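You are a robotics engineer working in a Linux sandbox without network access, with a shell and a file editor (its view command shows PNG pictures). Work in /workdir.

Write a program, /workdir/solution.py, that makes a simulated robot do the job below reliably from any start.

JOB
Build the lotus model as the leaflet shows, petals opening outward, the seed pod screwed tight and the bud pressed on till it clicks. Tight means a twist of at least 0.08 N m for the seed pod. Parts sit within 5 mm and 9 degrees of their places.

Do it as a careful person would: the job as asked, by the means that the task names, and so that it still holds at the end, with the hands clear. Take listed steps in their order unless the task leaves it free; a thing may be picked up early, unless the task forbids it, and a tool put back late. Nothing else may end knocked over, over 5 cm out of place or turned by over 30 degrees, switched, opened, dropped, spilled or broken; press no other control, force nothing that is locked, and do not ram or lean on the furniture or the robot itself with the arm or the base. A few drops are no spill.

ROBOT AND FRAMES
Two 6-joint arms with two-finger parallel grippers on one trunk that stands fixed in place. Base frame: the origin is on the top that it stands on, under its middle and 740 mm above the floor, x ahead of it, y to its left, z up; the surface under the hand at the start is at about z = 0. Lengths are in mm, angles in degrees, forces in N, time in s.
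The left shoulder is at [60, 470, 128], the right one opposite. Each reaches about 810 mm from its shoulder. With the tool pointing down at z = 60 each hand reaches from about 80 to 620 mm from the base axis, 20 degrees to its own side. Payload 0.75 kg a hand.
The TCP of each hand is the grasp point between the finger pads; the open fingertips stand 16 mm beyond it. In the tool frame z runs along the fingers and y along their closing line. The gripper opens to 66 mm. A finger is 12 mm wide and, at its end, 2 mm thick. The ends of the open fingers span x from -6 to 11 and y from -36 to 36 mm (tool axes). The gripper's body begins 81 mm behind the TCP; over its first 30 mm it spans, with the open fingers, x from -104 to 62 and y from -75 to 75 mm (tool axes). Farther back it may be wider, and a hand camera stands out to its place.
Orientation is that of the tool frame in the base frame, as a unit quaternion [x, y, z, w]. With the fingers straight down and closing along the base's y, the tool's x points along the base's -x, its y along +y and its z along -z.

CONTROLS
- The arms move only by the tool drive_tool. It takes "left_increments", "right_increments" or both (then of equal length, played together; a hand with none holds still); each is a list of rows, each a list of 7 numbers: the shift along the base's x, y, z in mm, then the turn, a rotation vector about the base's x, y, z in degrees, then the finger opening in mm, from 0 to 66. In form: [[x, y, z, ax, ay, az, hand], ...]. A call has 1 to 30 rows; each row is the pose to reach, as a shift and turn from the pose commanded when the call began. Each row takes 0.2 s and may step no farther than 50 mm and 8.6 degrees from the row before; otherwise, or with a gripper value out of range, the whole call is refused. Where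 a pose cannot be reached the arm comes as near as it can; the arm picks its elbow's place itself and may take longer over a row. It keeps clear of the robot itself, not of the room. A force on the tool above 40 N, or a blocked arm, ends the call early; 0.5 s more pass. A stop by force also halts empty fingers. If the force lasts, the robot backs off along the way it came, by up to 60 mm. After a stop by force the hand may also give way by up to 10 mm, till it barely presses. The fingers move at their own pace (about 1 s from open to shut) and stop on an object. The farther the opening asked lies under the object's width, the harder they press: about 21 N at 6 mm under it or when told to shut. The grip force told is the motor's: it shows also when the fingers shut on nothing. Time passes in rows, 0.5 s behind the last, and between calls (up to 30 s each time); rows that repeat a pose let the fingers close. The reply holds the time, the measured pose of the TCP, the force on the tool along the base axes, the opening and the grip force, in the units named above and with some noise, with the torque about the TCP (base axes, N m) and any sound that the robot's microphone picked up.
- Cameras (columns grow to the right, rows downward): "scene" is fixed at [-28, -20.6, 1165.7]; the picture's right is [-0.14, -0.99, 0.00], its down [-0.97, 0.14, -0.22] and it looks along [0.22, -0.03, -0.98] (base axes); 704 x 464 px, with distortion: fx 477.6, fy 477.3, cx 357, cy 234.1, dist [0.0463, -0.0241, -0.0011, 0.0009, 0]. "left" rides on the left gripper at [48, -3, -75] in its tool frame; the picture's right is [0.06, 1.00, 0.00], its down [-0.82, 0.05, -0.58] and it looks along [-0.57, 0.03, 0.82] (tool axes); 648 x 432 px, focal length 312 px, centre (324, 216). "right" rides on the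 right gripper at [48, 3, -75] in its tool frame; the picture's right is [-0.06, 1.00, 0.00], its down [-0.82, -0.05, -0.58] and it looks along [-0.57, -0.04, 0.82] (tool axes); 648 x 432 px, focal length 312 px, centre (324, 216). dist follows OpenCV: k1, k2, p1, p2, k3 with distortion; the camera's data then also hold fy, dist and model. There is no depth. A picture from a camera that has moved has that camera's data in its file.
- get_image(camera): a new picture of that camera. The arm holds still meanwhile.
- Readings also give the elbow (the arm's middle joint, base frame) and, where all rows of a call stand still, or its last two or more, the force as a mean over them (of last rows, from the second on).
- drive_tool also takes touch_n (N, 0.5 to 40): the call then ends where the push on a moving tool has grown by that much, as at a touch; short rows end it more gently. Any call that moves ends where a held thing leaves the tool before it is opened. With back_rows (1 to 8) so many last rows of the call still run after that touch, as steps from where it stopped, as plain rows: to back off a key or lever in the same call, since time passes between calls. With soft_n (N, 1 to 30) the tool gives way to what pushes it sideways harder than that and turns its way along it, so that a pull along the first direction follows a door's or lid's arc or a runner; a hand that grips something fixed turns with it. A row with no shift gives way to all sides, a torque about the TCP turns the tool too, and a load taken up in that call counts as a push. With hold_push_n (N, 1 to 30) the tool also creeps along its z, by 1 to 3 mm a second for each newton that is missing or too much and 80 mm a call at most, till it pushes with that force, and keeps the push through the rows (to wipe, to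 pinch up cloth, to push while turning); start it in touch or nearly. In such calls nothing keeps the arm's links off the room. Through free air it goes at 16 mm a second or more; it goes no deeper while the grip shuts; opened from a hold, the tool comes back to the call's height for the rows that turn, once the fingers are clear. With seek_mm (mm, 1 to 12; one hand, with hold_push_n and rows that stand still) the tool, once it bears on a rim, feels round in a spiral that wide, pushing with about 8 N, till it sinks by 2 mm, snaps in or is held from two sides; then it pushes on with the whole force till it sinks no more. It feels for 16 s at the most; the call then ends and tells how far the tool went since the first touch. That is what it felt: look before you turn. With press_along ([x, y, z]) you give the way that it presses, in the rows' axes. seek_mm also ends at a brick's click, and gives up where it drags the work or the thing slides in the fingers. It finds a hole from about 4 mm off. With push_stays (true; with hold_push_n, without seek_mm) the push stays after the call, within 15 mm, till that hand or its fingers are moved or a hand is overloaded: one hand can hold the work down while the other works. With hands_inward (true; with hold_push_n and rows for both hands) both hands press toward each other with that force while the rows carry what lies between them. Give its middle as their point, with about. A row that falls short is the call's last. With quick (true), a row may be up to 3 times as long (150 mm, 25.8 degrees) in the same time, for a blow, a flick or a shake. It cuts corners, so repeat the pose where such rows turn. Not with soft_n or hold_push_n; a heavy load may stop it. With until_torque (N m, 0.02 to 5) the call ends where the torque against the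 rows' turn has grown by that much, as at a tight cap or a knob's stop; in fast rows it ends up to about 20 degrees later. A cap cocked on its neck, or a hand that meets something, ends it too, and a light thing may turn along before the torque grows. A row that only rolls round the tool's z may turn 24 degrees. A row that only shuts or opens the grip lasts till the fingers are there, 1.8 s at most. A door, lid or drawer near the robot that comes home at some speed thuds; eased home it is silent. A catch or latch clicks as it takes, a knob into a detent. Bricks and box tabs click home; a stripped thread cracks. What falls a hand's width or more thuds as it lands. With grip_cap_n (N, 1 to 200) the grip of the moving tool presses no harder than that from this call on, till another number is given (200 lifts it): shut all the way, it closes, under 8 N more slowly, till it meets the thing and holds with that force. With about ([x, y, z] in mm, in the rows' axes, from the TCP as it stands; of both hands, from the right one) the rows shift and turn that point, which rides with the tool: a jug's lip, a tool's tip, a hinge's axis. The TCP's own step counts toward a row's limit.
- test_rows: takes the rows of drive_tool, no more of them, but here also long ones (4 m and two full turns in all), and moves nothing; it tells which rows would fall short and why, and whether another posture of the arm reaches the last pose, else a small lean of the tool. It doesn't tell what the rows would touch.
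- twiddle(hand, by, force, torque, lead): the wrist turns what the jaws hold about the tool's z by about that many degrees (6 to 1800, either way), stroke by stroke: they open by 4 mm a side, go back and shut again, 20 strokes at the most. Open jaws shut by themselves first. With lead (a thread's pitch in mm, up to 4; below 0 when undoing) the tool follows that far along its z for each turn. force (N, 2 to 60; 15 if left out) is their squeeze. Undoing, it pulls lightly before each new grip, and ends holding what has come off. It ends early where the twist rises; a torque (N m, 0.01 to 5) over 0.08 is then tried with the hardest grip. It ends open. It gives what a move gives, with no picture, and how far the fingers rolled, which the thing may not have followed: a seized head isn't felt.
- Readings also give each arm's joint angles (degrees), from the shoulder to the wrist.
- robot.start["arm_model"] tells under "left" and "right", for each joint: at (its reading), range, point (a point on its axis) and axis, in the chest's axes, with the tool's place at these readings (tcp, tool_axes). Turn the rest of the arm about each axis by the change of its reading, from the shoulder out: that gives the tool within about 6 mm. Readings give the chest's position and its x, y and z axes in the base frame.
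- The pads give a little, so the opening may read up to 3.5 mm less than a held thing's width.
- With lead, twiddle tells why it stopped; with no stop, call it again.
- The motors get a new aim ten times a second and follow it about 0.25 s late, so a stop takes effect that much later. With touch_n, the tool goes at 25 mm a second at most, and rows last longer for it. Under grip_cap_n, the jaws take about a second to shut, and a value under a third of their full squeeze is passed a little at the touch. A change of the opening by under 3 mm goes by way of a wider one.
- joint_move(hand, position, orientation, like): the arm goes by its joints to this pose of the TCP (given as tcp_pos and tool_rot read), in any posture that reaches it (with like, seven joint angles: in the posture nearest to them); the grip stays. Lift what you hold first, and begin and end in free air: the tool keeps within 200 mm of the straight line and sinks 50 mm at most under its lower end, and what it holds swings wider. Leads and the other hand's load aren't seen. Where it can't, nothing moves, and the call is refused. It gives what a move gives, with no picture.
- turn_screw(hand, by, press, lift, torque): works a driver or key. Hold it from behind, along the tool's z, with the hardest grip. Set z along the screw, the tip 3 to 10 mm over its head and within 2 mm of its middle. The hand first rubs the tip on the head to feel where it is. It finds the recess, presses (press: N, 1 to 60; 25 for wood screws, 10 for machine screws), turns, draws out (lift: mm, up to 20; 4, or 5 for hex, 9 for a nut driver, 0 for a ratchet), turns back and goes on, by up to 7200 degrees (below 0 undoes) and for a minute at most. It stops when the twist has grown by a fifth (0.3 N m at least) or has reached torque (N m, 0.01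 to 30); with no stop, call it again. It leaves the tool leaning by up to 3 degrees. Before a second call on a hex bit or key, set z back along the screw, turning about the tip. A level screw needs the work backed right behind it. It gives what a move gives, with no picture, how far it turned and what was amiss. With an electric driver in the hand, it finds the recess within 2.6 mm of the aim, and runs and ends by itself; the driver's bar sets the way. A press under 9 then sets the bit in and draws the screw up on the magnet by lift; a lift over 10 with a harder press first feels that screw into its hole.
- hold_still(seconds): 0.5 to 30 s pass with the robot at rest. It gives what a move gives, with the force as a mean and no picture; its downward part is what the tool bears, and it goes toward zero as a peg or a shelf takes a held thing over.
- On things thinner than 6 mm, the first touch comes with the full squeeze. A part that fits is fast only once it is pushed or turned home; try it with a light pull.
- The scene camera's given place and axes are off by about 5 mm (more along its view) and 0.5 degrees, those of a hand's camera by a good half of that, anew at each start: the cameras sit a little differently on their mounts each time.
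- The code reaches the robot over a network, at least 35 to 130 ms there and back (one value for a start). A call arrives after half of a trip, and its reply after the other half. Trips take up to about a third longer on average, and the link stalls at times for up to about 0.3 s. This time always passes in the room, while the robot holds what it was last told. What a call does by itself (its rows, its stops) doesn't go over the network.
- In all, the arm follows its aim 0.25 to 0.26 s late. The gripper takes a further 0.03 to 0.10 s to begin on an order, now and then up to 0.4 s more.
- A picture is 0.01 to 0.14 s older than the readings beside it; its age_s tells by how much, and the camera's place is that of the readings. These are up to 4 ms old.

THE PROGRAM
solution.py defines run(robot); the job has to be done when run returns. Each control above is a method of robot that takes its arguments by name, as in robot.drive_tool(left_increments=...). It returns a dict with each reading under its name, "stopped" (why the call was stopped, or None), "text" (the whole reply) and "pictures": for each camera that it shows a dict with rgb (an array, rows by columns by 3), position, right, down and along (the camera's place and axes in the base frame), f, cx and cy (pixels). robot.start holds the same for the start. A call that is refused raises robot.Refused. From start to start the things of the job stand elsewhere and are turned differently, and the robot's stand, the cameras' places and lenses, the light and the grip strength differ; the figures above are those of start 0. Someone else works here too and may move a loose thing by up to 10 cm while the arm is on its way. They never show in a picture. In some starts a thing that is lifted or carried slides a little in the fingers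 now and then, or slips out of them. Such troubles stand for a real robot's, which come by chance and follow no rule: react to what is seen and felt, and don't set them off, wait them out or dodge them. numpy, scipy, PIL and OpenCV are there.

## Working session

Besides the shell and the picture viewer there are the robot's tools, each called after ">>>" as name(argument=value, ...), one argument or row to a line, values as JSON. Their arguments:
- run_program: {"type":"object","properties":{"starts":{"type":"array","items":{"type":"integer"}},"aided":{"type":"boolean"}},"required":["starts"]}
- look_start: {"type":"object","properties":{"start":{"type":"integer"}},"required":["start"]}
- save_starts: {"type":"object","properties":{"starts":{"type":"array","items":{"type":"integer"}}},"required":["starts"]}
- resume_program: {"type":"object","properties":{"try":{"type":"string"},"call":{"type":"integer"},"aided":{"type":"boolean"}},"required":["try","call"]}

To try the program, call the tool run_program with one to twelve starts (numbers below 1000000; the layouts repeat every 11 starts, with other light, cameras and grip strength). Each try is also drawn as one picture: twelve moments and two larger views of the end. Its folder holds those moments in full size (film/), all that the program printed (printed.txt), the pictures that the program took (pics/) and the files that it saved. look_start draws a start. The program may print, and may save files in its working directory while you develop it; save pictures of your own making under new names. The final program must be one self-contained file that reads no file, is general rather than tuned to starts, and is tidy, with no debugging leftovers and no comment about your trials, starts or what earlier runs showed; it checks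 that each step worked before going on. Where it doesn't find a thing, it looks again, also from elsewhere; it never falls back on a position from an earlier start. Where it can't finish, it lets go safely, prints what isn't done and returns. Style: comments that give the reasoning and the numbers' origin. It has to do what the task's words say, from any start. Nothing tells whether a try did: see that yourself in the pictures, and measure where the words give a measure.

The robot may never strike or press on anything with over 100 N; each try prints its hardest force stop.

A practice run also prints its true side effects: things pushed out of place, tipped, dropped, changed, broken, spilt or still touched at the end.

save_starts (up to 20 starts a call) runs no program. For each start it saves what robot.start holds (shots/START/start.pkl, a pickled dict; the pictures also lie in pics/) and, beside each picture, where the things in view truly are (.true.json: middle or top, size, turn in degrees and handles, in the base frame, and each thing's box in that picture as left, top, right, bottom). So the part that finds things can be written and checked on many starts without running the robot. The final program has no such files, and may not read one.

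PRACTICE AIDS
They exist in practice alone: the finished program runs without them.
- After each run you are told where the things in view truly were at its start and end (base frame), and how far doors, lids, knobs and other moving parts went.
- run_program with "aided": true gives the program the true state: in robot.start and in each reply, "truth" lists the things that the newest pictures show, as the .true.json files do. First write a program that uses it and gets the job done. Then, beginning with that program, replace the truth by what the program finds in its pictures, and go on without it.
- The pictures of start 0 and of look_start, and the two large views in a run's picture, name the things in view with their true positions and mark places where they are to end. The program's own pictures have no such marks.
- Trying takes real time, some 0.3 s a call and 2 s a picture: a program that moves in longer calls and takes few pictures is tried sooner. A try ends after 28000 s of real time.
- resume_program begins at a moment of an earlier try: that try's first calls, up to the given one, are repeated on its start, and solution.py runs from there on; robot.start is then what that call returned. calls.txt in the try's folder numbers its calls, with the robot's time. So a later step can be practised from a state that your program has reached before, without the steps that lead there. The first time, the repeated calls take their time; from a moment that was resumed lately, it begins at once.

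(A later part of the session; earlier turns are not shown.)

```bash
cd /workdir && cat src/50_seeing* src/55_finding*
```

```text
# ---------------------------------------------------------------- colours and edges

def table_colour(views):
    """The table's colour to this camera.  It is the commonest greyish one, and serves as its white."""
    pixels = np.concatenate([view.rgb[5:130:5, ::5].reshape(-1, 3) for view in views]).astype(float)
    red, green, blue = np.log(pixels + 5).T
    greyish = (abs(red - green + 0.06) < 0.17) & (abs(blue - green) < 0.2) & (abs(pixels.max(1) - 142) < 98)
    return np.median(pixels[greyish], axis=0)


def view_white(view):
    """The table's colour in this picture: the exposure changes from one picture to the next."""
    if view.white is None:
        red, green, blue = np.log(view.rgb[::6, ::6].reshape(-1, 3) / view.arm.white + 0.05).T
        table = (abs(red - green) < 0.05) & (abs(blue - green) < 0.05) & (green > -0.7)
        level = np.percentile(green[table], 60) if table.sum() > 200 else 0.05
        view.white = (view.arm.white * (math.exp(level) - 0.05)).astype(np.float32)
    return view.white


def colours(view, rgb, names):
    """How much these pixels look like each named colour, from 0 to 1.

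    The measures are logarithms of ratios to the table's colour, which shade changes little.  Each ramp
    runs between what the table or the wood shows and what the parts show.
    """
    red, green, blue = np.moveaxis(np.log(rgb / view_white(view) + np.float32(0.05)), -1, 0)
    warm, cold = red - green, blue - green
    rules = {
        "petal": lambda: ramp(warm + cold + 0.3 * np.minimum(red, blue), 0.08, 0.17) * ramp(cold, -0.2, -0.1),
        "cream": lambda: ramp(blue, -0.1, 0.15) * ramp(warm, -0.03, 0.04),
        "pale": lambda: ramp(warm, 0, 0.06) * ramp(cold, -0.36, -0.26) * ramp(green, -1.7, -1.3),
        "green": lambda: ramp(warm + cold, -0.25, -0.5) * ramp(warm, 0.02, -0.1) * ramp(cold, -0.05, -0.2),
        "yellow": lambda: ramp(warm + cold, -0.2, -0.4) * ramp(warm, -0.1, -0.02) * ramp(cold, -0.35, -0.6),
        "blue": lambda: ramp(cold - warm, 0.08, 0.25),
        "wood": lambda: ramp(warm - cold, 0.15, 0.3) * ramp(abs(warm + cold + 0.1), 0.45, 0.25),
        "dark": lambda: ramp(green, -0.6, -0.8) * ramp(abs(warm - cold), 0.25, 0.15) * ramp(warm + cold, -0.4, -0.2)}
    return [rules[name]() for name in names]


PAINT = {"base": ["blue"], "leaf": ["green"], "stem": ["green"], "stalk": ["green"], "ring": ["yellow"],
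         "pod": ["yellow"], "bud": ["petal", "green", "yellow"], "large": ["petal"], "small": ["petal"],
         "left tray": ["wood"], "right tray": ["wood"], "leaflet": ["cream", "petal"]}


class Thing:
    """A part or a fixture.  Its pose is given in the frame of its holder: an arm, another part or none."""

    def __init__(self, kind, where, holder=None):
        self.kind, self.shape, self.pose, self.holder = kind, SHAPES[kind], where, holder
        self.support, self.seen = 0.0, 0       # how well the latest pictures bore it out, and how much they showed
        self.grasp = None                      # how a hand holds it
        self.seat = None                       # where it belongs on its carrier, once it is mounted

    @property
    def middle(self):
        return apply(self.place(), self.shape.centre)

    def place(self, view=None):
        """Its pose in the base frame, now or when the picture was taken."""
        return self.pose if self.holder is None else self.holder.place(view) @ self.pose

    def carriers(self):
        """Itself and whatever it moves with."""
        if isinstance(self.holder, Thing):
            return [self] + self.holder.carriers()
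        return [self, self.holder] if self.holder else [self]

    def pass_to(self, holder):
        where = self.place()
        self.pose, self.holder, self.seat = where if holder is None else inverse(holder.place()) @ where, holder, None

    def pivot(self):
        """The point about which it is apt to turn, in its holder's frame: the fingertips, its seat or its middle."""
        if isinstance(self.holder, Arm):
            return FINGERTIPS
        return apply(self.pose, self.shape.centre) if self.seat is None else self.seat[:3, 3] + Z * 8


def blockers(view, things):
    """Shapes, with their poses, that may hide something in this picture."""
    hands = [(fingers(round(opening)), view.tools[arm]) for arm, (_, opening) in view.hands.items()]
    return hands + [(thing.shape, thing.place(view)) for thing in things]


def unhidden(eye, points, shapes):
    shown = np.ones(len(points), bool)
    rays = unit(points - eye)
    for shape, where in shapes:
        middle = apply(where, shape.centre) - eye
        near = shown & (middle @ middle - np.maximum(rays @ middle, 0) ** 2 < shape.radius ** 2)
        if near.any():
            back = inverse(where)
            shown[near] = ~shape.hides(apply(back, eye), apply(back, points[near]))
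    return shown


class Edges:
    """The likeliest edges in a picture near a thing's outline, three for each point of it."""

    def __init__(self, view, thing, where, shapes, reach):
        kind, shape = thing.kind, thing.shape
        scale = view.f / norm(apply(where, shape.centre) - view.eye)
        points, across, sort = shape.outline(apply(inverse(where), view.eye), max(3.0 / scale, shape.radius / 28))
        points, across = apply(where, points), across @ where[:3, :3].T
        kept = view.frames(points)
        nearer = points + 2 * unit(view.eye - points)
        margin = across * 2 / scale                # an edge right beside a blocker can't be told from the blocker's
        kept[kept] = unhidden(view.eye, np.vstack([(nearer + margin)[kept], (nearer - margin)[kept]]), shapes).reshape(2, -1).all(0)
        self.points, self.across, self.sort = points[kept], across[kept], sort[kept]
        self.count = int(kept.sum())
        if not self.count:
            return
        pixels = view.project(self.points)
        along = unit(view.project(self.points + 0.1 * np.cross(self.across, unit(self.points - view.eye))) - pixels)
        normal = along[:, ::-1] * [1, -1]
        self.scale = ((view.project(self.points + 0.1 * self.across) - pixels) * normal).sum(1) / 0.1
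        normal *= np.sign(self.scale)[:, None]
        self.scale = np.abs(self.scale)
        self.reach = max(2.0, reach * float(np.median(self.scale)))
        step = max(0.5, self.reach / 12)
        steps = np.arange(-round(self.reach / step) - 6, round(self.reach / step) + 7) * step
        line = pixels[:, None] + steps[:, None] * normal[:, None]
        rgb = sum(view.sample(line + k * along[:, None]).astype(np.float32) for k in (-1, 0, 1)) / 3
        own = np.minimum(np.sum(colours(view, rgb, PAINT[kind]), axis=0), 1)
        if kind in BLADES:                  # a petal fades to cream toward its tab
            pale = apply(inverse(where), self.points)[:, 2] < 26
            own[pale] = np.maximum(own[pale], colours(view, rgb[pale], ["cream"])[0])
            if thing.holder:                # its shaded side is greyish: too common a colour to search by, but fit to follow
                own = np.maximum(own, 0.7 * colours(view, rgb, ["pale"])[0])
        rgb /= view_white(view)
        shades = np.dstack([rgb.mean(2), rgb[..., 0] - rgb[..., 1], rgb[..., 2] - rgb[..., 1]])
        slope = (2 * (shades[:, 6:-4] - shades[:, 4:-6]) + 1.5 * (shades[:, 7:-3] - shades[:, 3:-7])) / (10 * step)
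        steep = np.linalg.norm(slope, axis=2)
        before, here, after = steep[:, :-2], steep[:, 1:-1], steep[:, 2:]
        inside, outside = (own[:, :-12] + own[:, 2:-10]) / 2, (own[:, 10:-2] + own[:, 12:]) / 2
        # Off a contour the part's colour ends; into a hole it gets darker.
        fitting = np.choose(self.sort[:, None], [(0.1 + 0.9 * inside) * (1 - (0.8 if reach > 2 else 0.5) * outside), 0.1 + 0.4 * inside,
                                                 np.where(slope[:, 1:-1, 0] < 0, 1.0, 0.25)])
        weight = ((here > before) & (here >= after)) * fitting * here ** 2 / (here ** 2 + (0.02 / step) ** 2)
        offset = steps[6:-6] + step * 0.5 * (before - after) / np.minimum(before - 2 * here + after, -1e-6)
        best = np.argsort(-weight, axis=1)[:, :3]
        self.weights, self.offsets = np.take_along_axis(weight, best, 1), np.take_along_axis(offset, best, 1)

    def nearest(self, moved, spread):
        """For an outline that has moved so far (px): where each point's edge lies, and how sure that is."""
        chance = self.weights * np.exp(-0.5 * ((self.offsets - moved[:, None]) / spread) ** 2)
        total = chance.sum(1)
        return (chance * self.offsets).sum(1) / (total + 1e-9), total / (total + 0.1)

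    def borne_out(self, moved):
        """For each point of the contour and the holes, how well an edge meets it, from 0 to 1."""
        spread = np.maximum(0.45 + 0.1 * self.scale[:, None], 0.22 * self.reach)
        met = np.minimum(self.weights / 0.35, 1) * np.exp(-0.5 * ((self.offsets - moved[:, None]) / spread) ** 2)
        return met.max(1)[self.sort != 1]


COARSE, FINE = (9, 6, 4, 2.5, 1.5, 1), (2.5, 1.5, 1, 0.6)      # mm searched to each side, round by round


def fit(spreads, views, others, rounds=FINE, riders=(), loose=()):
    """Moves things till their outlines, and those of the `riders` on them, lie on the edges in the pictures.

    `spreads` gives, per thing, how far its pose may be off, or off its seat: x, y, z in mm, and turns in degrees
    about its pivot.  Each camera may be a little off too, those in `loose` by more.  Sets each thing's `support`,
    the share of its contour that the pictures bear out, and `seen`, the count of contour points in view.
    """
    things = list(spreads)
    drawn, size = things + [rider for rider in riders if rider not in things], 6 * len(things)
    firsts = [thing.pose if thing.seat is None else thing.seat for thing in things]
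    pivots = [thing.pivot() for thing in things]
    prior = 1 / np.concatenate([spreads[thing] for thing in things]
                               + [[2.0 if view in loose else 0.25] * 3 for view in views]) ** 2
    so_far = np.concatenate([twist_between(pose(pivot), thing.pose @ inverse(first) @ pose(pivot))
                             for thing, first, pivot in zip(things, firsts, pivots)] + [view.shift for view in views])
    for reach in rounds:
        found, shifts = [], so_far[size:].reshape(-1, 3)
        for k, view in enumerate(views):
            for thing in drawn:
                stands = view.arm not in thing.carriers()           # else it keeps its place before this camera
                shapes = blockers(view, [other for other in dict.fromkeys([*others, *drawn]) if other is not thing])
                edges = Edges(view, thing, shifted(thing.place(view), stands * shifts[k]), shapes, reach)
                if not edges.count:
                    continue
                effect = np.zeros((edges.count, len(prior)))
                effect[:, size + 3 * k:size + 3 * k + 3] = stands * edges.across
                for i, mover in enumerate(things):
                    if mover in thing.carriers():
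                        frame = mover.holder.place(view) if mover.holder else np.eye(4)
                        axes, lever = frame[:3, :3], edges.points - apply(frame, pivots[i] + so_far[6 * i:6 * i + 3])
                        effect[:, 6 * i:6 * i + 6] = np.c_[edges.across @ axes, np.cross(lever, edges.across) @ axes * RAD]
                found.append((thing, edges, effect * edges.scale[:, None]))
        step = np.zeros(len(prior))
        for narrowing in (0.6, 0.45, 0.35, 0.28):
            normal, target = np.diag(prior), -prior * so_far
            for _, edges, effect in found:
                spread = edges.reach * narrowing
                offset, sure = edges.nearest(effect @ step, spread)
                weighted = effect.T * sure / (0.5 + spread ** 2) / max(1, reach)       # far edges err together
                normal, target = normal + weighted @ effect, target + weighted @ offset
            step = np.linalg.solve(normal, target)
        so_far = so_far + step
        for i, thing in enumerate(things):
            thing.pose = turned_about(firsts[i], pivots[i], so_far[6 * i:6 * i + 6])
    for view, shift in zip(views, so_far[size:].reshape(-1, 3)):
        view.shift = shift * (view in loose)
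    for thing in drawn:
        borne = np.concatenate([edges.borne_out(effect @ step) for owner, edges, effect in found if owner is thing] + [[]])
        thing.seen, thing.support = len(borne), float(borne.sum() / max(len(borne), 40))
    DEBUG_FIT(things, views, normal, shifts)


def best_views(views, thing, others, count):
    """The pictures that show the most of a thing."""
    def worth(view):
        points = apply(thing.place(view), thing.shape.probes)
        points = points[view.frames(points)]
        if len(points) < 3:
            return 0
        points += (view.eye - points) * 0.01
        return unhidden(view.eye, points, blockers(view, [other for other in others if other is not thing])).sum() ** 2 / norm(points.mean(0) - view.eye) ** 1.5
    worths = np.array([worth(view) for view in views])
    return [views[k] for k in np.argsort(-worths)[:count] if worths[k] > 0.12 * worths.max()]


# ---------------------------------------------------------------- finding things

CELL = 4.0
VOTERS = ("petal", "green", "yellow", "blue", "wood")
# Tilts about its own y in which a part comes to rest: standing, lying or upside down.
RESTS = {"base": (0,), "leaf": (0, 48, 159), "stem": (0, 72, 146), "stalk": (0, 90), "ring": (0, 30, 60, 180),
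         "pod": (0, 73, 180), "bud": (0, 65, 90), "large": (42, 22, 60, 0), "small": (67, 48, 86, 0),
         "left tray": (0,), "right tray": (0,)}
YAWS = {"base": range(0, 360, 10), "left tray": (0,), "right tray": (0,)}


class Votes:
    """For each cell of a box, the share of the pictures that show each colour in its direction."""

    def __init__(self, views, low, high, known):
        self.low = np.array(low, float)
        size = np.ceil((high - self.low) / CELL).astype(int) + 1
        sums = np.zeros((size[2], size[1], size[0], len(VOTERS) + 1), np.float32)
        for view in views:
            *shares, dark = colours(view, cv2.pyrDown(view.rgb), VOTERS + ("dark",))
            clear = (1 - dark) * self.uncovered(view, known)
            layers = np.dstack([share * clear for share in shares] + [clear]).astype(np.float32)
            lens = np.array([[view.f / 2, 0, view.centre[0] / 2], [0, view.f / 2, view.centre[1] / 2], [0, 0, 1]])
            lens = lens @ view.camera[:3, :3].T
            for k in range(size[2]):
                flat_map = lens @ np.c_[X * CELL, Y * CELL, self.low + Z * k * CELL - view.eye]
                ahead = np.add.outer(flat_map[2, 1] * np.arange(size[1]), flat_map[2, 0] * np.arange(size[0])) + flat_map[2, 2]
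                near = ((ahead > 40) * (250 / np.maximum(ahead, 200)) ** 2).astype(np.float32)      # near pictures count more
                sums[k] += near[..., None] * cv2.warpPerspective(layers, flat_map, (size[0], size[1]),
                                                                 flags=cv2.INTER_LINEAR | cv2.WARP_INVERSE_MAP)
        self.shares = (sums[..., :-1] / (sums[..., -1:] + 0.3)).transpose(3, 2, 1, 0)

    @staticmethod
    def uncovered(view, known):
        """Where the picture, at half its size, shows neither the fingers nor a part already found."""
        mask = np.ones(((view.rgb.shape[0] + 1) // 2, (view.rgb.shape[1] + 1) // 2), np.uint8)
        for shape, where in blockers(view, [thing for thing in known if "tray" not in thing.kind]):
            corners = apply(where, shape.corners)
            corners = corners[((corners - view.eye) @ view.camera[:3, 2]).min(1) > 5]
            for quad in np.clip(view.project(corners) / 2, -9999, 9999).round().astype(np.int32):
                cv2.fillConvexPoly(mask, quad, 0)
        return cv2.erode(mask, np.ones((3, 3), np.uint8))

    def of(self, kind):
        return np.minimum(sum(self.shares[VOTERS.index(name)] for name in PAINT[kind]), 1)

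    def cells(self, points):
        return tuple(np.clip(np.rint((points[..., k] - self.low[k]) / CELL).astype(int), 0, self.shares.shape[k + 1] - 1)
                     for k in range(3))

    def erase(self, thing):
        """Takes back the votes that a part accounts for: its own cells and the blur above and below them."""
        mask = np.zeros(self.shares.shape[1:], bool)
        mask[self.cells(apply(thing.pose, thing.shape.skin(3)[0]))] = True
        mask = ndimage.maximum_filter(mask, (3, 3, 11))
        for name in PAINT[thing.kind]:
            self.shares[VOTERS.index(name)][mask] = 0


@functools.lru_cache(None)
def stencils(kind, tilt):
    """For a part resting at this tilt, at each yaw: its pose, points on it and points round it, about its middle."""
    shape, rot = SHAPES[kind], spin(Y * tilt)
    points, normals = shape.skin(max(3.0, shape.radius / 12))
    on = (points - shape.centre) @ rot.T
    lift = -on[:, 2].min() * Z
    ways = np.array([flat(angle) for angle in range(0, 360, 12)])
    around = on[(on @ ways.T).argmax(0)] + 9 * ways
    on = on[(normals @ rot[2] > -0.2) & (~shape.hides(rot[2] * 900, points + 2 * rot[2]) | (kind == "stalk"))]
    on = on[np.linspace(0, len(on) - 1, 60).astype(int)]
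    yaws = YAWS.get(kind, (0,) if tilt in (0, 180) and kind not in BLADES else range(0, 360, 15))
    turns = [spin(Z * yaw) for yaw in yaws]
    return (np.array([pose(lift - turn @ rot @ shape.centre, turn @ rot) for turn in turns]),
            np.array([on @ turn.T + lift for turn in turns]), np.array([around @ turn.T + lift for turn in turns]))


def guesses(votes, kind, spot):
    """For each way to rest, the poses near a spot in which the part best fills its colour's votes, with scores."""
    share, wide, chosen = votes.of(kind), min(SHAPES[kind].radius / 2.5, 28), []
    for tilt in RESTS[kind]:
        frames, on, around = stencils(kind, tilt)
        places = np.tile(np.r_[spot[:2], 4], (len(frames), 1))
        for step in (wide, wide, wide / 2.2, wide / 5):
            tried = places[:, None] + [(x * step, y * step, z) for x in (-1, 0, 1) for y in (-1, 0, 1) for z in (-4, 4)]
            tried[..., 2] = np.clip(tried[..., 2], 0, 26)
            values = (share[votes.cells(tried[:, :, None] + on[:, None])].mean(2)
                      - 0.7 * share[votes.cells(tried[:, :, None] + around[:, None])].mean(2))
            places, scores = tried[np.arange(len(frames)), values.argmax(1)], values.max(1)
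        opposite = np.where(frames[:, :2, 1] @ frames[scores.argmax(), :2, 1] < -0.5, scores, -1)
        for k in {scores.argmax(), opposite.argmax() if opposite.max() > 0 else scores.argmax()}:
            chosen.append((scores[k] + 0.04 * (tilt == RESTS[kind][0]), kind, shifted(frames[k], places[k])))
    return sorted(chosen, key=lambda guess: -guess[0])[:6]


def credit(thing):
    """How far to believe a fitted pose: its support, less for sinking into the table."""
    return thing.support - 0.03 * max(0, -3 - apply(thing.pose, thing.shape.corners)[..., 2].min())


def contest(options, views, known):
    """Fits rival poses round by round, each time dropping the worse ones; returns the winner."""
    widest = (20, 14) if "tray" in options[0].kind else ()
    for rounds, count, kept in ((widest + COARSE[:2], 3, 7), (COARSE[2:4], 4, 3), (FINE, 7, 1)):
        shown = best_views(views, options[0], known, count)
        for thing in options:
            level = thing.kind == "base" or "tray" in thing.kind
            fit({thing: [15, 15, 3, 1, 1, 15] if level else [10, 10, 6, 12, 12, 20]}, shown, known, rounds)
        options = sorted(options, key=lambda thing: -credit(thing))[:kept]
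        DEBUG_FIND('    options', *['%s %.2f' % (thing.kind, credit(thing)) for thing in options])
        options = [thing for thing in options if credit(thing) >= credit(options[0]) - 0.2]
    return options[0]


def identify(votes, kinds, spot, views, known):
    """The part that the pictures best bear out at a spot, or None."""
    options = sorted((guess for kind in kinds for guess in guesses(votes, kind, spot)), key=lambda guess: -guess[0])
    if options[0][0] < 0.25:
        return None
    best = contest([Thing(kind, where) for score, kind, where in options if score > 0.6 * options[0][0]], views, known)
    best = settle_doubts(best, views, known)
    return best if credit(best) > 0.42 else None


def settle_doubts(thing, views, known):
    """Tries the poses that only details tell from this one: the base's ends, the stem's slots, a petal's faces."""
    changes = {"base": [turned(Z, 180)], "stem": [turned(Z, 20), turned(Z, 40)],
               "stalk": [pose(Z * -8), pose(Z * 8)]}.get(thing.kind, [])
    if "tray" in thing.kind and thing.support < 0.55:
        changes = [pose(flat(angle) * 24) for angle in range(0, 360, 60)]
    if thing.kind in BLADES:
        spine = BLADES[thing.kind].spine
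        along, middle = unit(spine[-1] - spine[10]), spine[50] * 0.4 + (spine[0] + spine[-1]) * 0.3
        changes = [pose(middle) @ turned(along, 180) @ pose(-middle)]
        if thing.support < 0.75:
            changes += [pose(along * 10), pose(along * -10), pose(middle) @ turned(np.cross(along, Y), 180) @ pose(-middle)]
    return contest([thing] + [Thing(thing.kind, thing.pose @ change) for change in changes], views, known) if changes else thing


def search(wanted, views, known, low, high):
    """Looks within a box for the wanted kinds (a list, with repeats); returns the things found."""
    votes, wanted, found = Votes(views, low, high, known), list(wanted), []
    for colour in ("wood", "blue", "green", "yellow", "petal"):
        kinds = lambda: {kind for kind in wanted if PAINT[kind][0] == colour}
        if not kinds():
            continue
        blur = min(SHAPES[kind].radius if kind != "stalk" else 10 for kind in kinds()) / 3.5 / CELL
        tall = 8 if colour != "green" else None
        strength = ndimage.gaussian_filter(votes.shares[VOTERS.index(colour)][..., :tall], (blur, blur, 1.5))
        heat = strength.max(2)
        peaks = np.argwhere((heat == ndimage.maximum_filter(heat, 2 * round(2 * blur) + 3)) & (heat > 0.25))
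        for cell in sorted(peaks, key=lambda cell: -heat[tuple(cell)])[:len(wanted) + 8]:
            spot = votes.low + np.r_[cell, strength[tuple(cell)].argmax()] * CELL
            if kinds() and votes.shares[VOTERS.index(colour)][votes.cells(spot)] > 0.1:
                DEBUG_FIND('  spot', colour, spot, heat[tuple(cell)])
                thing = identify(votes, kinds(), spot, views, known + found)
                if thing and not any(other.kind == thing.kind and norm(other.middle - thing.middle) < 15 for other in known + found):
                    found.append(thing)
                    wanted.remove(thing.kind)
                    votes.erase(thing)
    return found


def find_leaflet(points, views):
    """Most of the raised features lie on the leaflet's print, which leans back by 30 degrees."""
    points = points[points[:, 2] > 35]
    best = np.zeros(0, bool)
    for yaw in np.arange(-30, 30, 0.5):
        depth = points @ flat(yaw) - points[:, 2] * math.tan(30 * RAD)
        on = abs(depth - np.median(depth)) < 3
        if on.sum() > best.sum():
            best, turn, foot = on, yaw, np.median(depth)
    if best.sum() < 40:
        raise Failed("the leaflet was not found")
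    side = np.percentile(points[best] @ flat(turn + 90), [1, 99]).mean()
    leaflet = Thing("leaflet", turned(Z, turn) @ pose((foot, side, 0)))
    fit({leaflet: [1, 15, 1, 0.2, 0.2, 0.5]}, best_views(views, leaflet, [], 8), [], (16, 12) + COARSE[:4])
    return leaflet
```

```bash
cd /workdir && cat src/60_room* src/70_grasps*
```

```text
# ---------------------------------------------------------------- keeping clear

def beads(start, end, radius, count):
    return [(*point, radius) for point in np.linspace(start, end, count)]


@functools.lru_cache(None)
def hand_balls(opening):
    """Balls (x, y, z, radius) in the tool frame that fill the fingers and the hand's body."""
    balls = []
    for z in (15, 12, 8, 3, -3, -11, -21, -34, -50, -66):
        low, high, pad, thick = finger_cut(z)
        radius = max(1.2, 0.55 * thick)
        for side in (-1, 1):
            y = side * (opening / 2 + pad + thick / 2)
            balls += beads((low + 0.8 * radius, y, z), (high - 0.8 * radius, y, z), radius, 4 if z > 10 else 3)
    for x in (-17, 13):                                              # the rail that the fingers run on
        balls += beads((x, -60, -98), (x, 60, -98), 22, 5)
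    for z in (-102, -132):                                           # the motor, on the side away from the camera
        balls += beads((-86, 0, z), (-40, 0, z), 26, 3)
    balls += [(50, 0, -80, 16), (42, 0, -104, 20)]                   # the camera
    balls += beads((0, 0, -135), (0, 0, -200), 38, 3)
    return np.array(balls, float)


def arm_balls(arm, joints):
    """Balls along the upper arm and forearm, for joint angles of shape (n, 6)."""
    _, axes, points = chain(arm.shoulder, joints + arm.offsets)
    shoulder, elbow, wrist = points[:, 1], points[:, 2], points[:, 4]
    ahead = np.cross(axes[:, 1], unit(elbow - shoulder))
    bend = elbow - CRANK * unit(ahead + unit(elbow - shoulder) * CRANK / UPPER)
    upper = np.linspace(shoulder, bend, 7, axis=1)[:, 2:]
    lower = np.linspace(elbow, wrist, 8, axis=1)
    return np.concatenate([upper, lower], 1), np.r_[[42] * 4, 48, 52, 45, 42, 42, 40, 40, 40, 42]


@functools.lru_cache(None)
def part_balls(kind):
    points = SHAPES[kind].skin(6.0)[0]
    return np.c_[points[::max(1, len(points) // 90)], np.full(len(points), 1.5)[::max(1, len(points) // 90)]]


def posed(tools, balls):
    """The balls' centres for each of the poses."""
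    return np.einsum("nij,mj->nmi", tools[:, :3, :3], balls[:, :3]) + tools[:, None, :3, 3]


def gaps_to(shape, where, centres, radii, care):
    """How far each ball stays from a shape, up to `care`."""
    local = apply(inverse(where), centres)
    gaps = np.linalg.norm(np.maximum(abs(local - shape.centre) - shape.half, 0), axis=-1) - radii
    near = gaps < care
    gaps[near] = shape.tree.query(local[near], distance_upper_bound=care + 55)[0] - np.broadcast_to(radii, near.shape)[near]
    return np.minimum(gaps, care)


CAMERA, GAZE = np.array([48.0, 0, -75]), spin(Y * -18) @ Z      # in the tool frame; the gaze passes the fingertips


def looking_at(spot, distance, pitches):
    """Tool poses all round a spot in which the camera sees it from that far."""
    return np.array([hand_pose(spot, yaw, pitch) @ pose(-CAMERA - GAZE * distance) for yaw in range(0, 360, 15) for pitch in pitches])


class Room:
    """Everything that the arms must keep clear of, and ways round it."""
    CARE = 22.0                     # clearances beyond this are all the same
    GRAZE = 2.5                     # the fingertips may graze what a petal lies on: its rim is only 3 to 11 mm up

    def __init__(self, link):
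        self.link, self.arms = link, link.arms
        self.things = [Thing("pole", pose())] + [Thing("foot", pose(arm.shoulder * [1, 1, 0] - 4 * X)) for arm in self.arms]
        self.table, self.right_wall, self.back_wall = 0.0, -640.0, 700.0
        self.chance = np.random.default_rng(0)
        self.mishaps = []           # tool poses in which a grasp has failed

    def the(self, kind):
        return next((thing for thing in self.things if thing.kind == kind), None)

    def gaps(self, centres, radii, skip=()):
        """The least clearance of each set of balls from the table, the walls and the things that no hand holds."""
        gaps = np.min([centres[..., 2] - self.table + self.GRAZE, centres[..., 1] - self.right_wall, self.back_wall - centres[..., 0]], axis=0)
        least = np.minimum((gaps - radii).min(1), self.CARE)
        low, high = (centres - radii[:, None]).min(1), (centres + radii[:, None]).max(1)
        for thing in self.things:
            if thing not in skip and isinstance(thing.carriers()[-1], Thing):
                where = shifted(thing.place(), -Z * self.GRAZE * ("tray" in thing.kind))
                middle, half = apply(where, thing.shape.centre), abs(where[:3, :3]) @ thing.shape.half + self.CARE
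                near = np.all((low < middle + half) & (high > middle - half), axis=1) & (least > -2)
                if near.any():
                    least[near] = np.minimum(least[near], gaps_to(thing.shape, where, centres[near], radii, self.CARE).min(1))
        return least

    def body(self, arm, joints, opening, load=None):
        """Centres and radii of the balls of the hand, its load (kind and pose in the tool frame) and the arm."""
        balls = hand_balls(round(opening))
        if load:
            held = part_balls(load[0])
            balls = np.vstack([np.c_[apply(load[1], held[:, :3]), held[:, 3]], balls])
        links, radii = arm_balls(arm, joints)
        return np.concatenate([posed(arm.tool_at(joints), balls), links], 1), np.r_[balls[:, 3], radii]

    def held_by(self, arm):
        return next((thing for thing in self.things if thing.holder is arm), None)

    def load(self, arm):
        thing = self.held_by(arm)
        return (thing.kind, thing.pose) if thing else None

    def clearance(self, arm, joints, opening, load=None, skip=(), other=None):
        """The clearance at each of these joint angles; from the `other` arm too, as it now stands."""
        centres, radii = self.body(arm, np.reshape(joints, (-1, 6)), opening, load)
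        least = self.gaps(centres, radii, skip)
        # The hand can fold back against its own upper arm, whose five balls come thirteenth from last.
        apart = np.linalg.norm(centres[:, -40:-13, None] - centres[:, None, -13:-8], axis=3) - radii[-40:-13, None] - radii[-13:-8]
        least = np.minimum(least, apart.min((1, 2)))
        if other:
            theirs, sizes = self.body(other, other.joints[None], other.opening, self.load(other))
            if np.linalg.norm(centres[:, ::4, None] - theirs[0, ::4], axis=3).min() < 220:
                least = np.minimum(least, [(cdist(own, theirs[0]) - radii[:, None] - sizes).min() for own in centres])
        return least

    def partner(self, arm):
        return self.arms[1 - self.arms.index(arm)]

    def route(self, arm, goal):
        """Joint angles by way of which the arm gets to the goal with room to spare (a lazy roadmap)."""
        start = arm.joints
        if not within_range(goal, give=4):
            raise Failed("the %s arm can't reach that far" % arm.name)
        state = (max(arm.opening, arm.gap), self.load(arm), (), self.partner(arm))
        nodes = [start, goal]
        ends = self.clearance(arm, nodes, *state)
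        for joints, way in itertools.product(nodes[:2], (Z * 45, Z * 110, Z * 190, Z * 70 - flat(start[0]) * 70, Z * 70 - flat(goal[0]) * 70)):
            nodes.append(arm.joints_for(shifted(arm.tool_at(joints), way)))
        nodes += [np.r_[a[0], lean, bend, b[3], 80, b[5]] for a in nodes[:2] for b in nodes[:2] for lean, bend in ((-15, 90), (-35, 120))]
        for spare in (16, 16, 10, 6):
            nodes[2:] = [node for node in nodes[2:] if within_range(node)]
            points = np.array(nodes)
            points = points[np.r_[True, True, self.clearance(arm, points[2:], *state) > spare]]
            costs = np.linalg.norm((points[:, None] - points) * [1, 1, 1, 0.5, 0.6, 0.4], axis=2) + 8
            checked = set()
            for _ in range(60):
                lengths, before = dijkstra(costs, indices=1, return_predecessors=True)
                if not np.isfinite(lengths[0]):
                    break
                order = [0]
                while order[-1] != 1:
                    order.append(before[order[-1]])
                for i, j in zip(order, order[1:]):
                    if (i, j) not in checked:
                        along = np.linspace(points[i], points[j], 3 + int(costs[i, j] / 2))
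                        tcps = arm.tool_at(np.vstack([along, start, goal]))[:, :3, 3]
                        # At its ends the way may be as tight as they are, and widens from there.
                        allowed = np.minimum(spare, (ends - 0.7 + 0.12 * cdist(tcps[:-2], tcps[-2:])).min(1))
                        if np.any(self.clearance(arm, along, *state) < allowed):
                            costs[i, j] = costs[j, i] = 0
                            break
                        checked.add((i, j))
                else:
                    return list(points[order[1:]])
            share = self.chance.random((25, 1))
            nodes += list(start * share + goal * (1 - share) + [0, -15, 0, 0, 0, 0] + self.chance.normal(size=(25, 6)) * [15, 18, 22, 30, 25, 40])
        raise Failed("no free way for the %s arm" % arm.name)

    def travel(self, arm, goal, rest=0):
        """Goes to these joint angles, slowing at each corner."""
        corners, rows = [arm.joints] + self.route(arm, goal), []
        for start, end in zip(corners, corners[1:]):
            if abs(end - start).max() > 0.05:
                rows += arm.paced([end], start=start)
        aims = arm.aims_along(rows or [goal])
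        self.link.drive({arm: aims + aims[-1:] * rest})

    def park(self, arm):
        home = arm.joints_for(mirrored(arm, *HOME))
        if abs(arm.joints - home)[:3].max() > 8:
            self.travel(arm, home)

    def postures(self, arm, tools, opening, load=None, skip=(), margin=1.5):
        """For each tool pose a cost for strain and tight room; it is infinite where the pose can't be."""
        joints = arm.joints_for(np.asarray(tools))
        costs = strain(joints)
        able = np.isfinite(costs)
        if able.any():
            room = self.clearance(arm, joints[able], opening, load, skip)
            costs[able] += np.where(room > margin, 4 * ramp(room, margin + 6, margin) ** 2, np.inf)
        return costs

    def way_out(self, arm, joints, opening, length, skip=(), margin=1.0):
        """A clear straight move of the open hand away from these joint angles, back along the fingers or upward."""
        tool = arm.tool_at(joints)
        inward = unit((arm.shoulder - tool[:3, 3]) * [1, 1, 0])
        for way in (-tool[:3, 2], unit(Z - tool[:3, 2]), Z, unit(Z - tool[:3, 2] + 0.5 * inward), unit(inward * 0.5 - tool[:3, 2])):
            path = arm.line(joints, shifted(tool, way * length))
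            if path and self.clearance(arm, path, opening, skip=skip).min() > margin:
                return path
        return None

    def lookout(self, arm, points, busy, face=None):
        """Joint angles from which this hand watches the other at work, or None.

        The other arm goes through the joint angles `busy`.  The best place shows the most of the points, crosswise
        to the working hand's own camera, and looks squarely on the `face` (a normal) of a flat part.
        """
        other, spot = self.partner(arm), points.mean(0)
        tools = np.concatenate([looking_at(spot, distance, (-5, 10, 25, 40, 55)) for distance in (175, 215, 270)])
        costs, joints, eyes = self.postures(arm, tools, 66, margin=14) / 3, arm.joints_for(tools), posed(tools, CAMERA[None])[:, 0]
        theirs, sizes = self.body(other, np.array(busy), 44)
        sights, own = unit(spot - eyes), unit(spot - apply(other.tool_at(busy[0]), CAMERA))
        costs += np.linalg.norm(eyes - spot, axis=1) / 60 + 4 * (sights @ own) ** 2 + self.chance.random(len(costs))
        if face is not None:
            costs += 6 * ramp(abs(sights @ face), 0.8, 0.2)
        shapes, best = [(thing.shape, thing.place()) for thing in self.things if thing.holder is not other], (np.inf, None)
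        for k in np.argsort(costs):
            if costs[k] >= best[0]:
                break
            centres, radii = self.body(arm, joints[k:k + 1], 66)
            if min((cdist(centres[0], each) - radii[:, None] - sizes).min() for each in theirs) > 22:
                aside = np.linalg.norm(np.cross(unit(points - eyes[k])[:, None], theirs[0] - eyes[k]), axis=2)
                shown = unhidden(eyes[k], points + 2 * unit(eyes[k] - points), shapes) & (aside > sizes).all(1)
                best = min(best, (costs[k] + 8 * (1 - shown.mean()), joints[k]), key=lambda option: option[0])
        return best[1]

    def viewpoints(self, arm, spot, distance, count):
        """Joint angles from which the hand's camera sees a spot from different sides, in the order of its roll."""
        tools = looking_at(spot, distance, (-5, 10, 25))
        costs, chosen = self.postures(arm, tools, 66, margin=15), []
        ways = tools[:, :3, :3] @ GAZE
        while len(chosen) < count and np.isfinite(costs).any():
            apart = cdist(ways, ways[chosen]).min(1) if chosen else np.linalg.norm(ways[:, :2], axis=1)
            chosen.append(np.argmin(costs - 8 * apart))
            costs[chosen[-1]] = np.inf
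        found = sorted(arm.joints_for(tools[chosen]), key=lambda joints: joints[5])
        return found[::-1] if arm.joints[5] > 0 else found


# ---------------------------------------------------------------- ways to hold a part

class Grasp:
    """The tool's pose in a part's frame, with the part's width there and the opening to come in with.

    `cost` rates the hold itself; `fitting` rates it for putting the part into the model, None if unfit.
    Grasps of one name differ only by the part's symmetry.
    """

    def __init__(self, name, point, along, closing, down, bite, width, spare, cost, fitting=None, middle=3.1):
        rot = np.c_[np.cross(closing, along), closing, along]
        down = down @ rot
        # The fingertips end at z = 16 and span x = -2 to 8.2; their leading corner passes the point by `bite`.
        lead = np.clip(down[0] / 0.2, -1, 1)
        inward = np.array([-0.6 * lead, 0, -0.8])
        self.tool = pose(point, rot) @ pose(inward * bite / (inward @ down) - [middle + 5.1 * lead, 0, 16])
        self.name, self.point, self.cost, self.fitting = name, point, cost, fitting
        self.width, self.opening = width, min(66, round(width + 2 * spare))


# Where a turned part can be held: the height on it, its width there, the bite, and the least and the
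# greatest lean of the tool from straight down the part's axis.  The first place serves for fitting it.
NECKS = {"leaf": [(54.5, 17.3, 5, 0, 45), (22, 7.8, 6, 90, 150)],
         "stem": [(102.5, 15.8, 6, 0, 45), (45, 12.4, 7, 75, 135)],
         "ring": [(19, 35.6, 12, 0, 30), (6, 24.4, 6, 60, 180)],
         "pod": [(26, 31.7, 8, 0, 135), (4, 19.3, 5, 90, 180)],
         "stalk": [(124, 9.8, 8, 0, 105), (70, 9.8, 6, 60, 120)],
         "bud": [(28.5, 33.2, 8, 0, 135), (4.5, 16.9, 5, 90, 180)]}
# Leans in which a part can be fitted, from, best, to.  A lean above zero lowers the camera, so that it sees
# under the part; the pod is turned about the tool's axis and so has to be held right on it.
FITTING_LEANS = {"leaf": (-30, 0, 45), "stem": (-30, 10, 45), "ring": (-15, 5, 30), "pod": (0, 0, 0),
                 "stalk": (0, 35, 90), "bud": (0, 35, 75)}


def round_grasps(kind):
    low, best, high = FITTING_LEANS[kind]
    for k, (height, width, bite, least, most) in enumerate(NECKS[kind]):
        for lean, yaw in itertools.product(range(-165, 181, 15), range(0, 360, 15)):
            if least <= abs(lean) <= most:
                along = flat(yaw) * math.sin(lean * RAD) - Z * math.cos(lean * RAD)
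                down = unit(along - Z) if abs(lean) <= 45 else along
                fitting = ((lean - best) / 30) ** 2 if k == 0 and low <= lean <= high else None
                yield Grasp("round %d %d %d" % (k, lean, yaw % 60 * (kind == "stem")), Z * height, along, flat(yaw + 90), down, bite,
                            width, 6.5, k + 0.3 * abs(math.sin(2 * lean * RAD)), fitting, 0 if (kind, lean) == ("pod", 0) else 3.1)


def blade_grasps(kind):
    """A lying petal is taken across its width or by its tab.  It is fitted held flat near its tip: only so do the
    fingers keep off its neighbours, and only so does the camera see the slot."""
    blade, leans = BLADES[kind], (-45, -30, -15, 0, 15, 30, 45)
    for share, side in itertools.product((0.45, 0.55, 0.65), (1, -1)):
        rim, normal = blade.cut(share, [1])
        middle, tipward = rim[0] * [1, 0, 1] - normal * blade.THICK / 2, np.cross(Y, normal)
        for lean, face, bite in itertools.product(leans, (1, -1), (3.2, 4.8, 8.5)):
            along = -face * normal * math.cos(lean * RAD) - tipward * math.sin(lean * RAD)
            yield Grasp("across %.2f %d %d %d %.0f" % (share, side, lean, face, bite), middle, along, side * Y, -face * normal, bite,
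                        2 * rim[0, 1], 6, (lean / 40) ** 2 + 10 / bite - 1 + 5 * abs(share - 0.55))
    for lean, side, face, bite in itertools.product(range(-60, 61, 15), (1, -1), (1, -1), (2.5, 5)):
        along = face * X * math.cos(lean * RAD) + Z * math.sin(lean * RAD)
        yield Grasp("tab %d %d %d %.0f" % (side, lean, face, bite), Z * 10, along, side * Y, along, bite, blade.TAB_WIDE, 5.5,
                    1.5 + (lean / 60) ** 2 + 5 / bite - 1)
    for lean, yaw in itertools.product((-40, 0, 40), range(0, 360, 90)):
        along = Z * math.cos(lean * RAD) + flat(yaw + 90) * math.sin(lean * RAD)
        yield Grasp("end %d %d" % (yaw, lean), Z * 6, along, flat(yaw), along, 4.5, blade.TAB_WIDE if yaw % 180 else blade.TAB_THICK, 6.5,
                    (lean / 50) ** 2 + 0.3 * bool(yaw % 180))
    face, normal = blade.cut(0.7, [0])
    for lean, side in itertools.product(range(-60, 61, 15), (1, -1)):
        along = Y * math.sin(lean * RAD) - np.cross(Y, normal) * math.cos(lean * RAD)
        yield Grasp("flat %d %d" % (side, lean), face[0] - normal * blade.THICK / 2, along, side * normal, along, 6, 3, 6.5,
                    0.5, (lean / 35) ** 2)


@functools.lru_cache(None)
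def grasps(kind):
    """All the ways to hold a part in which the open hand stays off it."""
    found, clear = list(round_grasps(kind) if kind in NECKS else blade_grasps(kind)), {}
    for grasp in found:
        if grasp.name not in clear:
            balls = hand_balls(grasp.opening)
            clear[grasp.name] = gaps_to(SHAPES[kind], np.eye(4), apply(grasp.tool, balls[:, :3]), balls[:, 3], 5).min() > 0.8
    return [grasp for grasp in found if clear[grasp.name]]


def hands_clear(between, opening, other_opening, margin=4):
    """Whether two open hands, the second at this pose in the first one's frame, stay apart."""
    if between[2, 2] > 0.3:                    # under about 70 degrees apart their bodies meet
        return False
    ours, theirs = hand_balls(opening), hand_balls(other_opening)
    return (cdist(ours[:, :3], apply(between, theirs[:, :3])) - ours[:, 3:] - theirs[:, 3]).min() > margin
```

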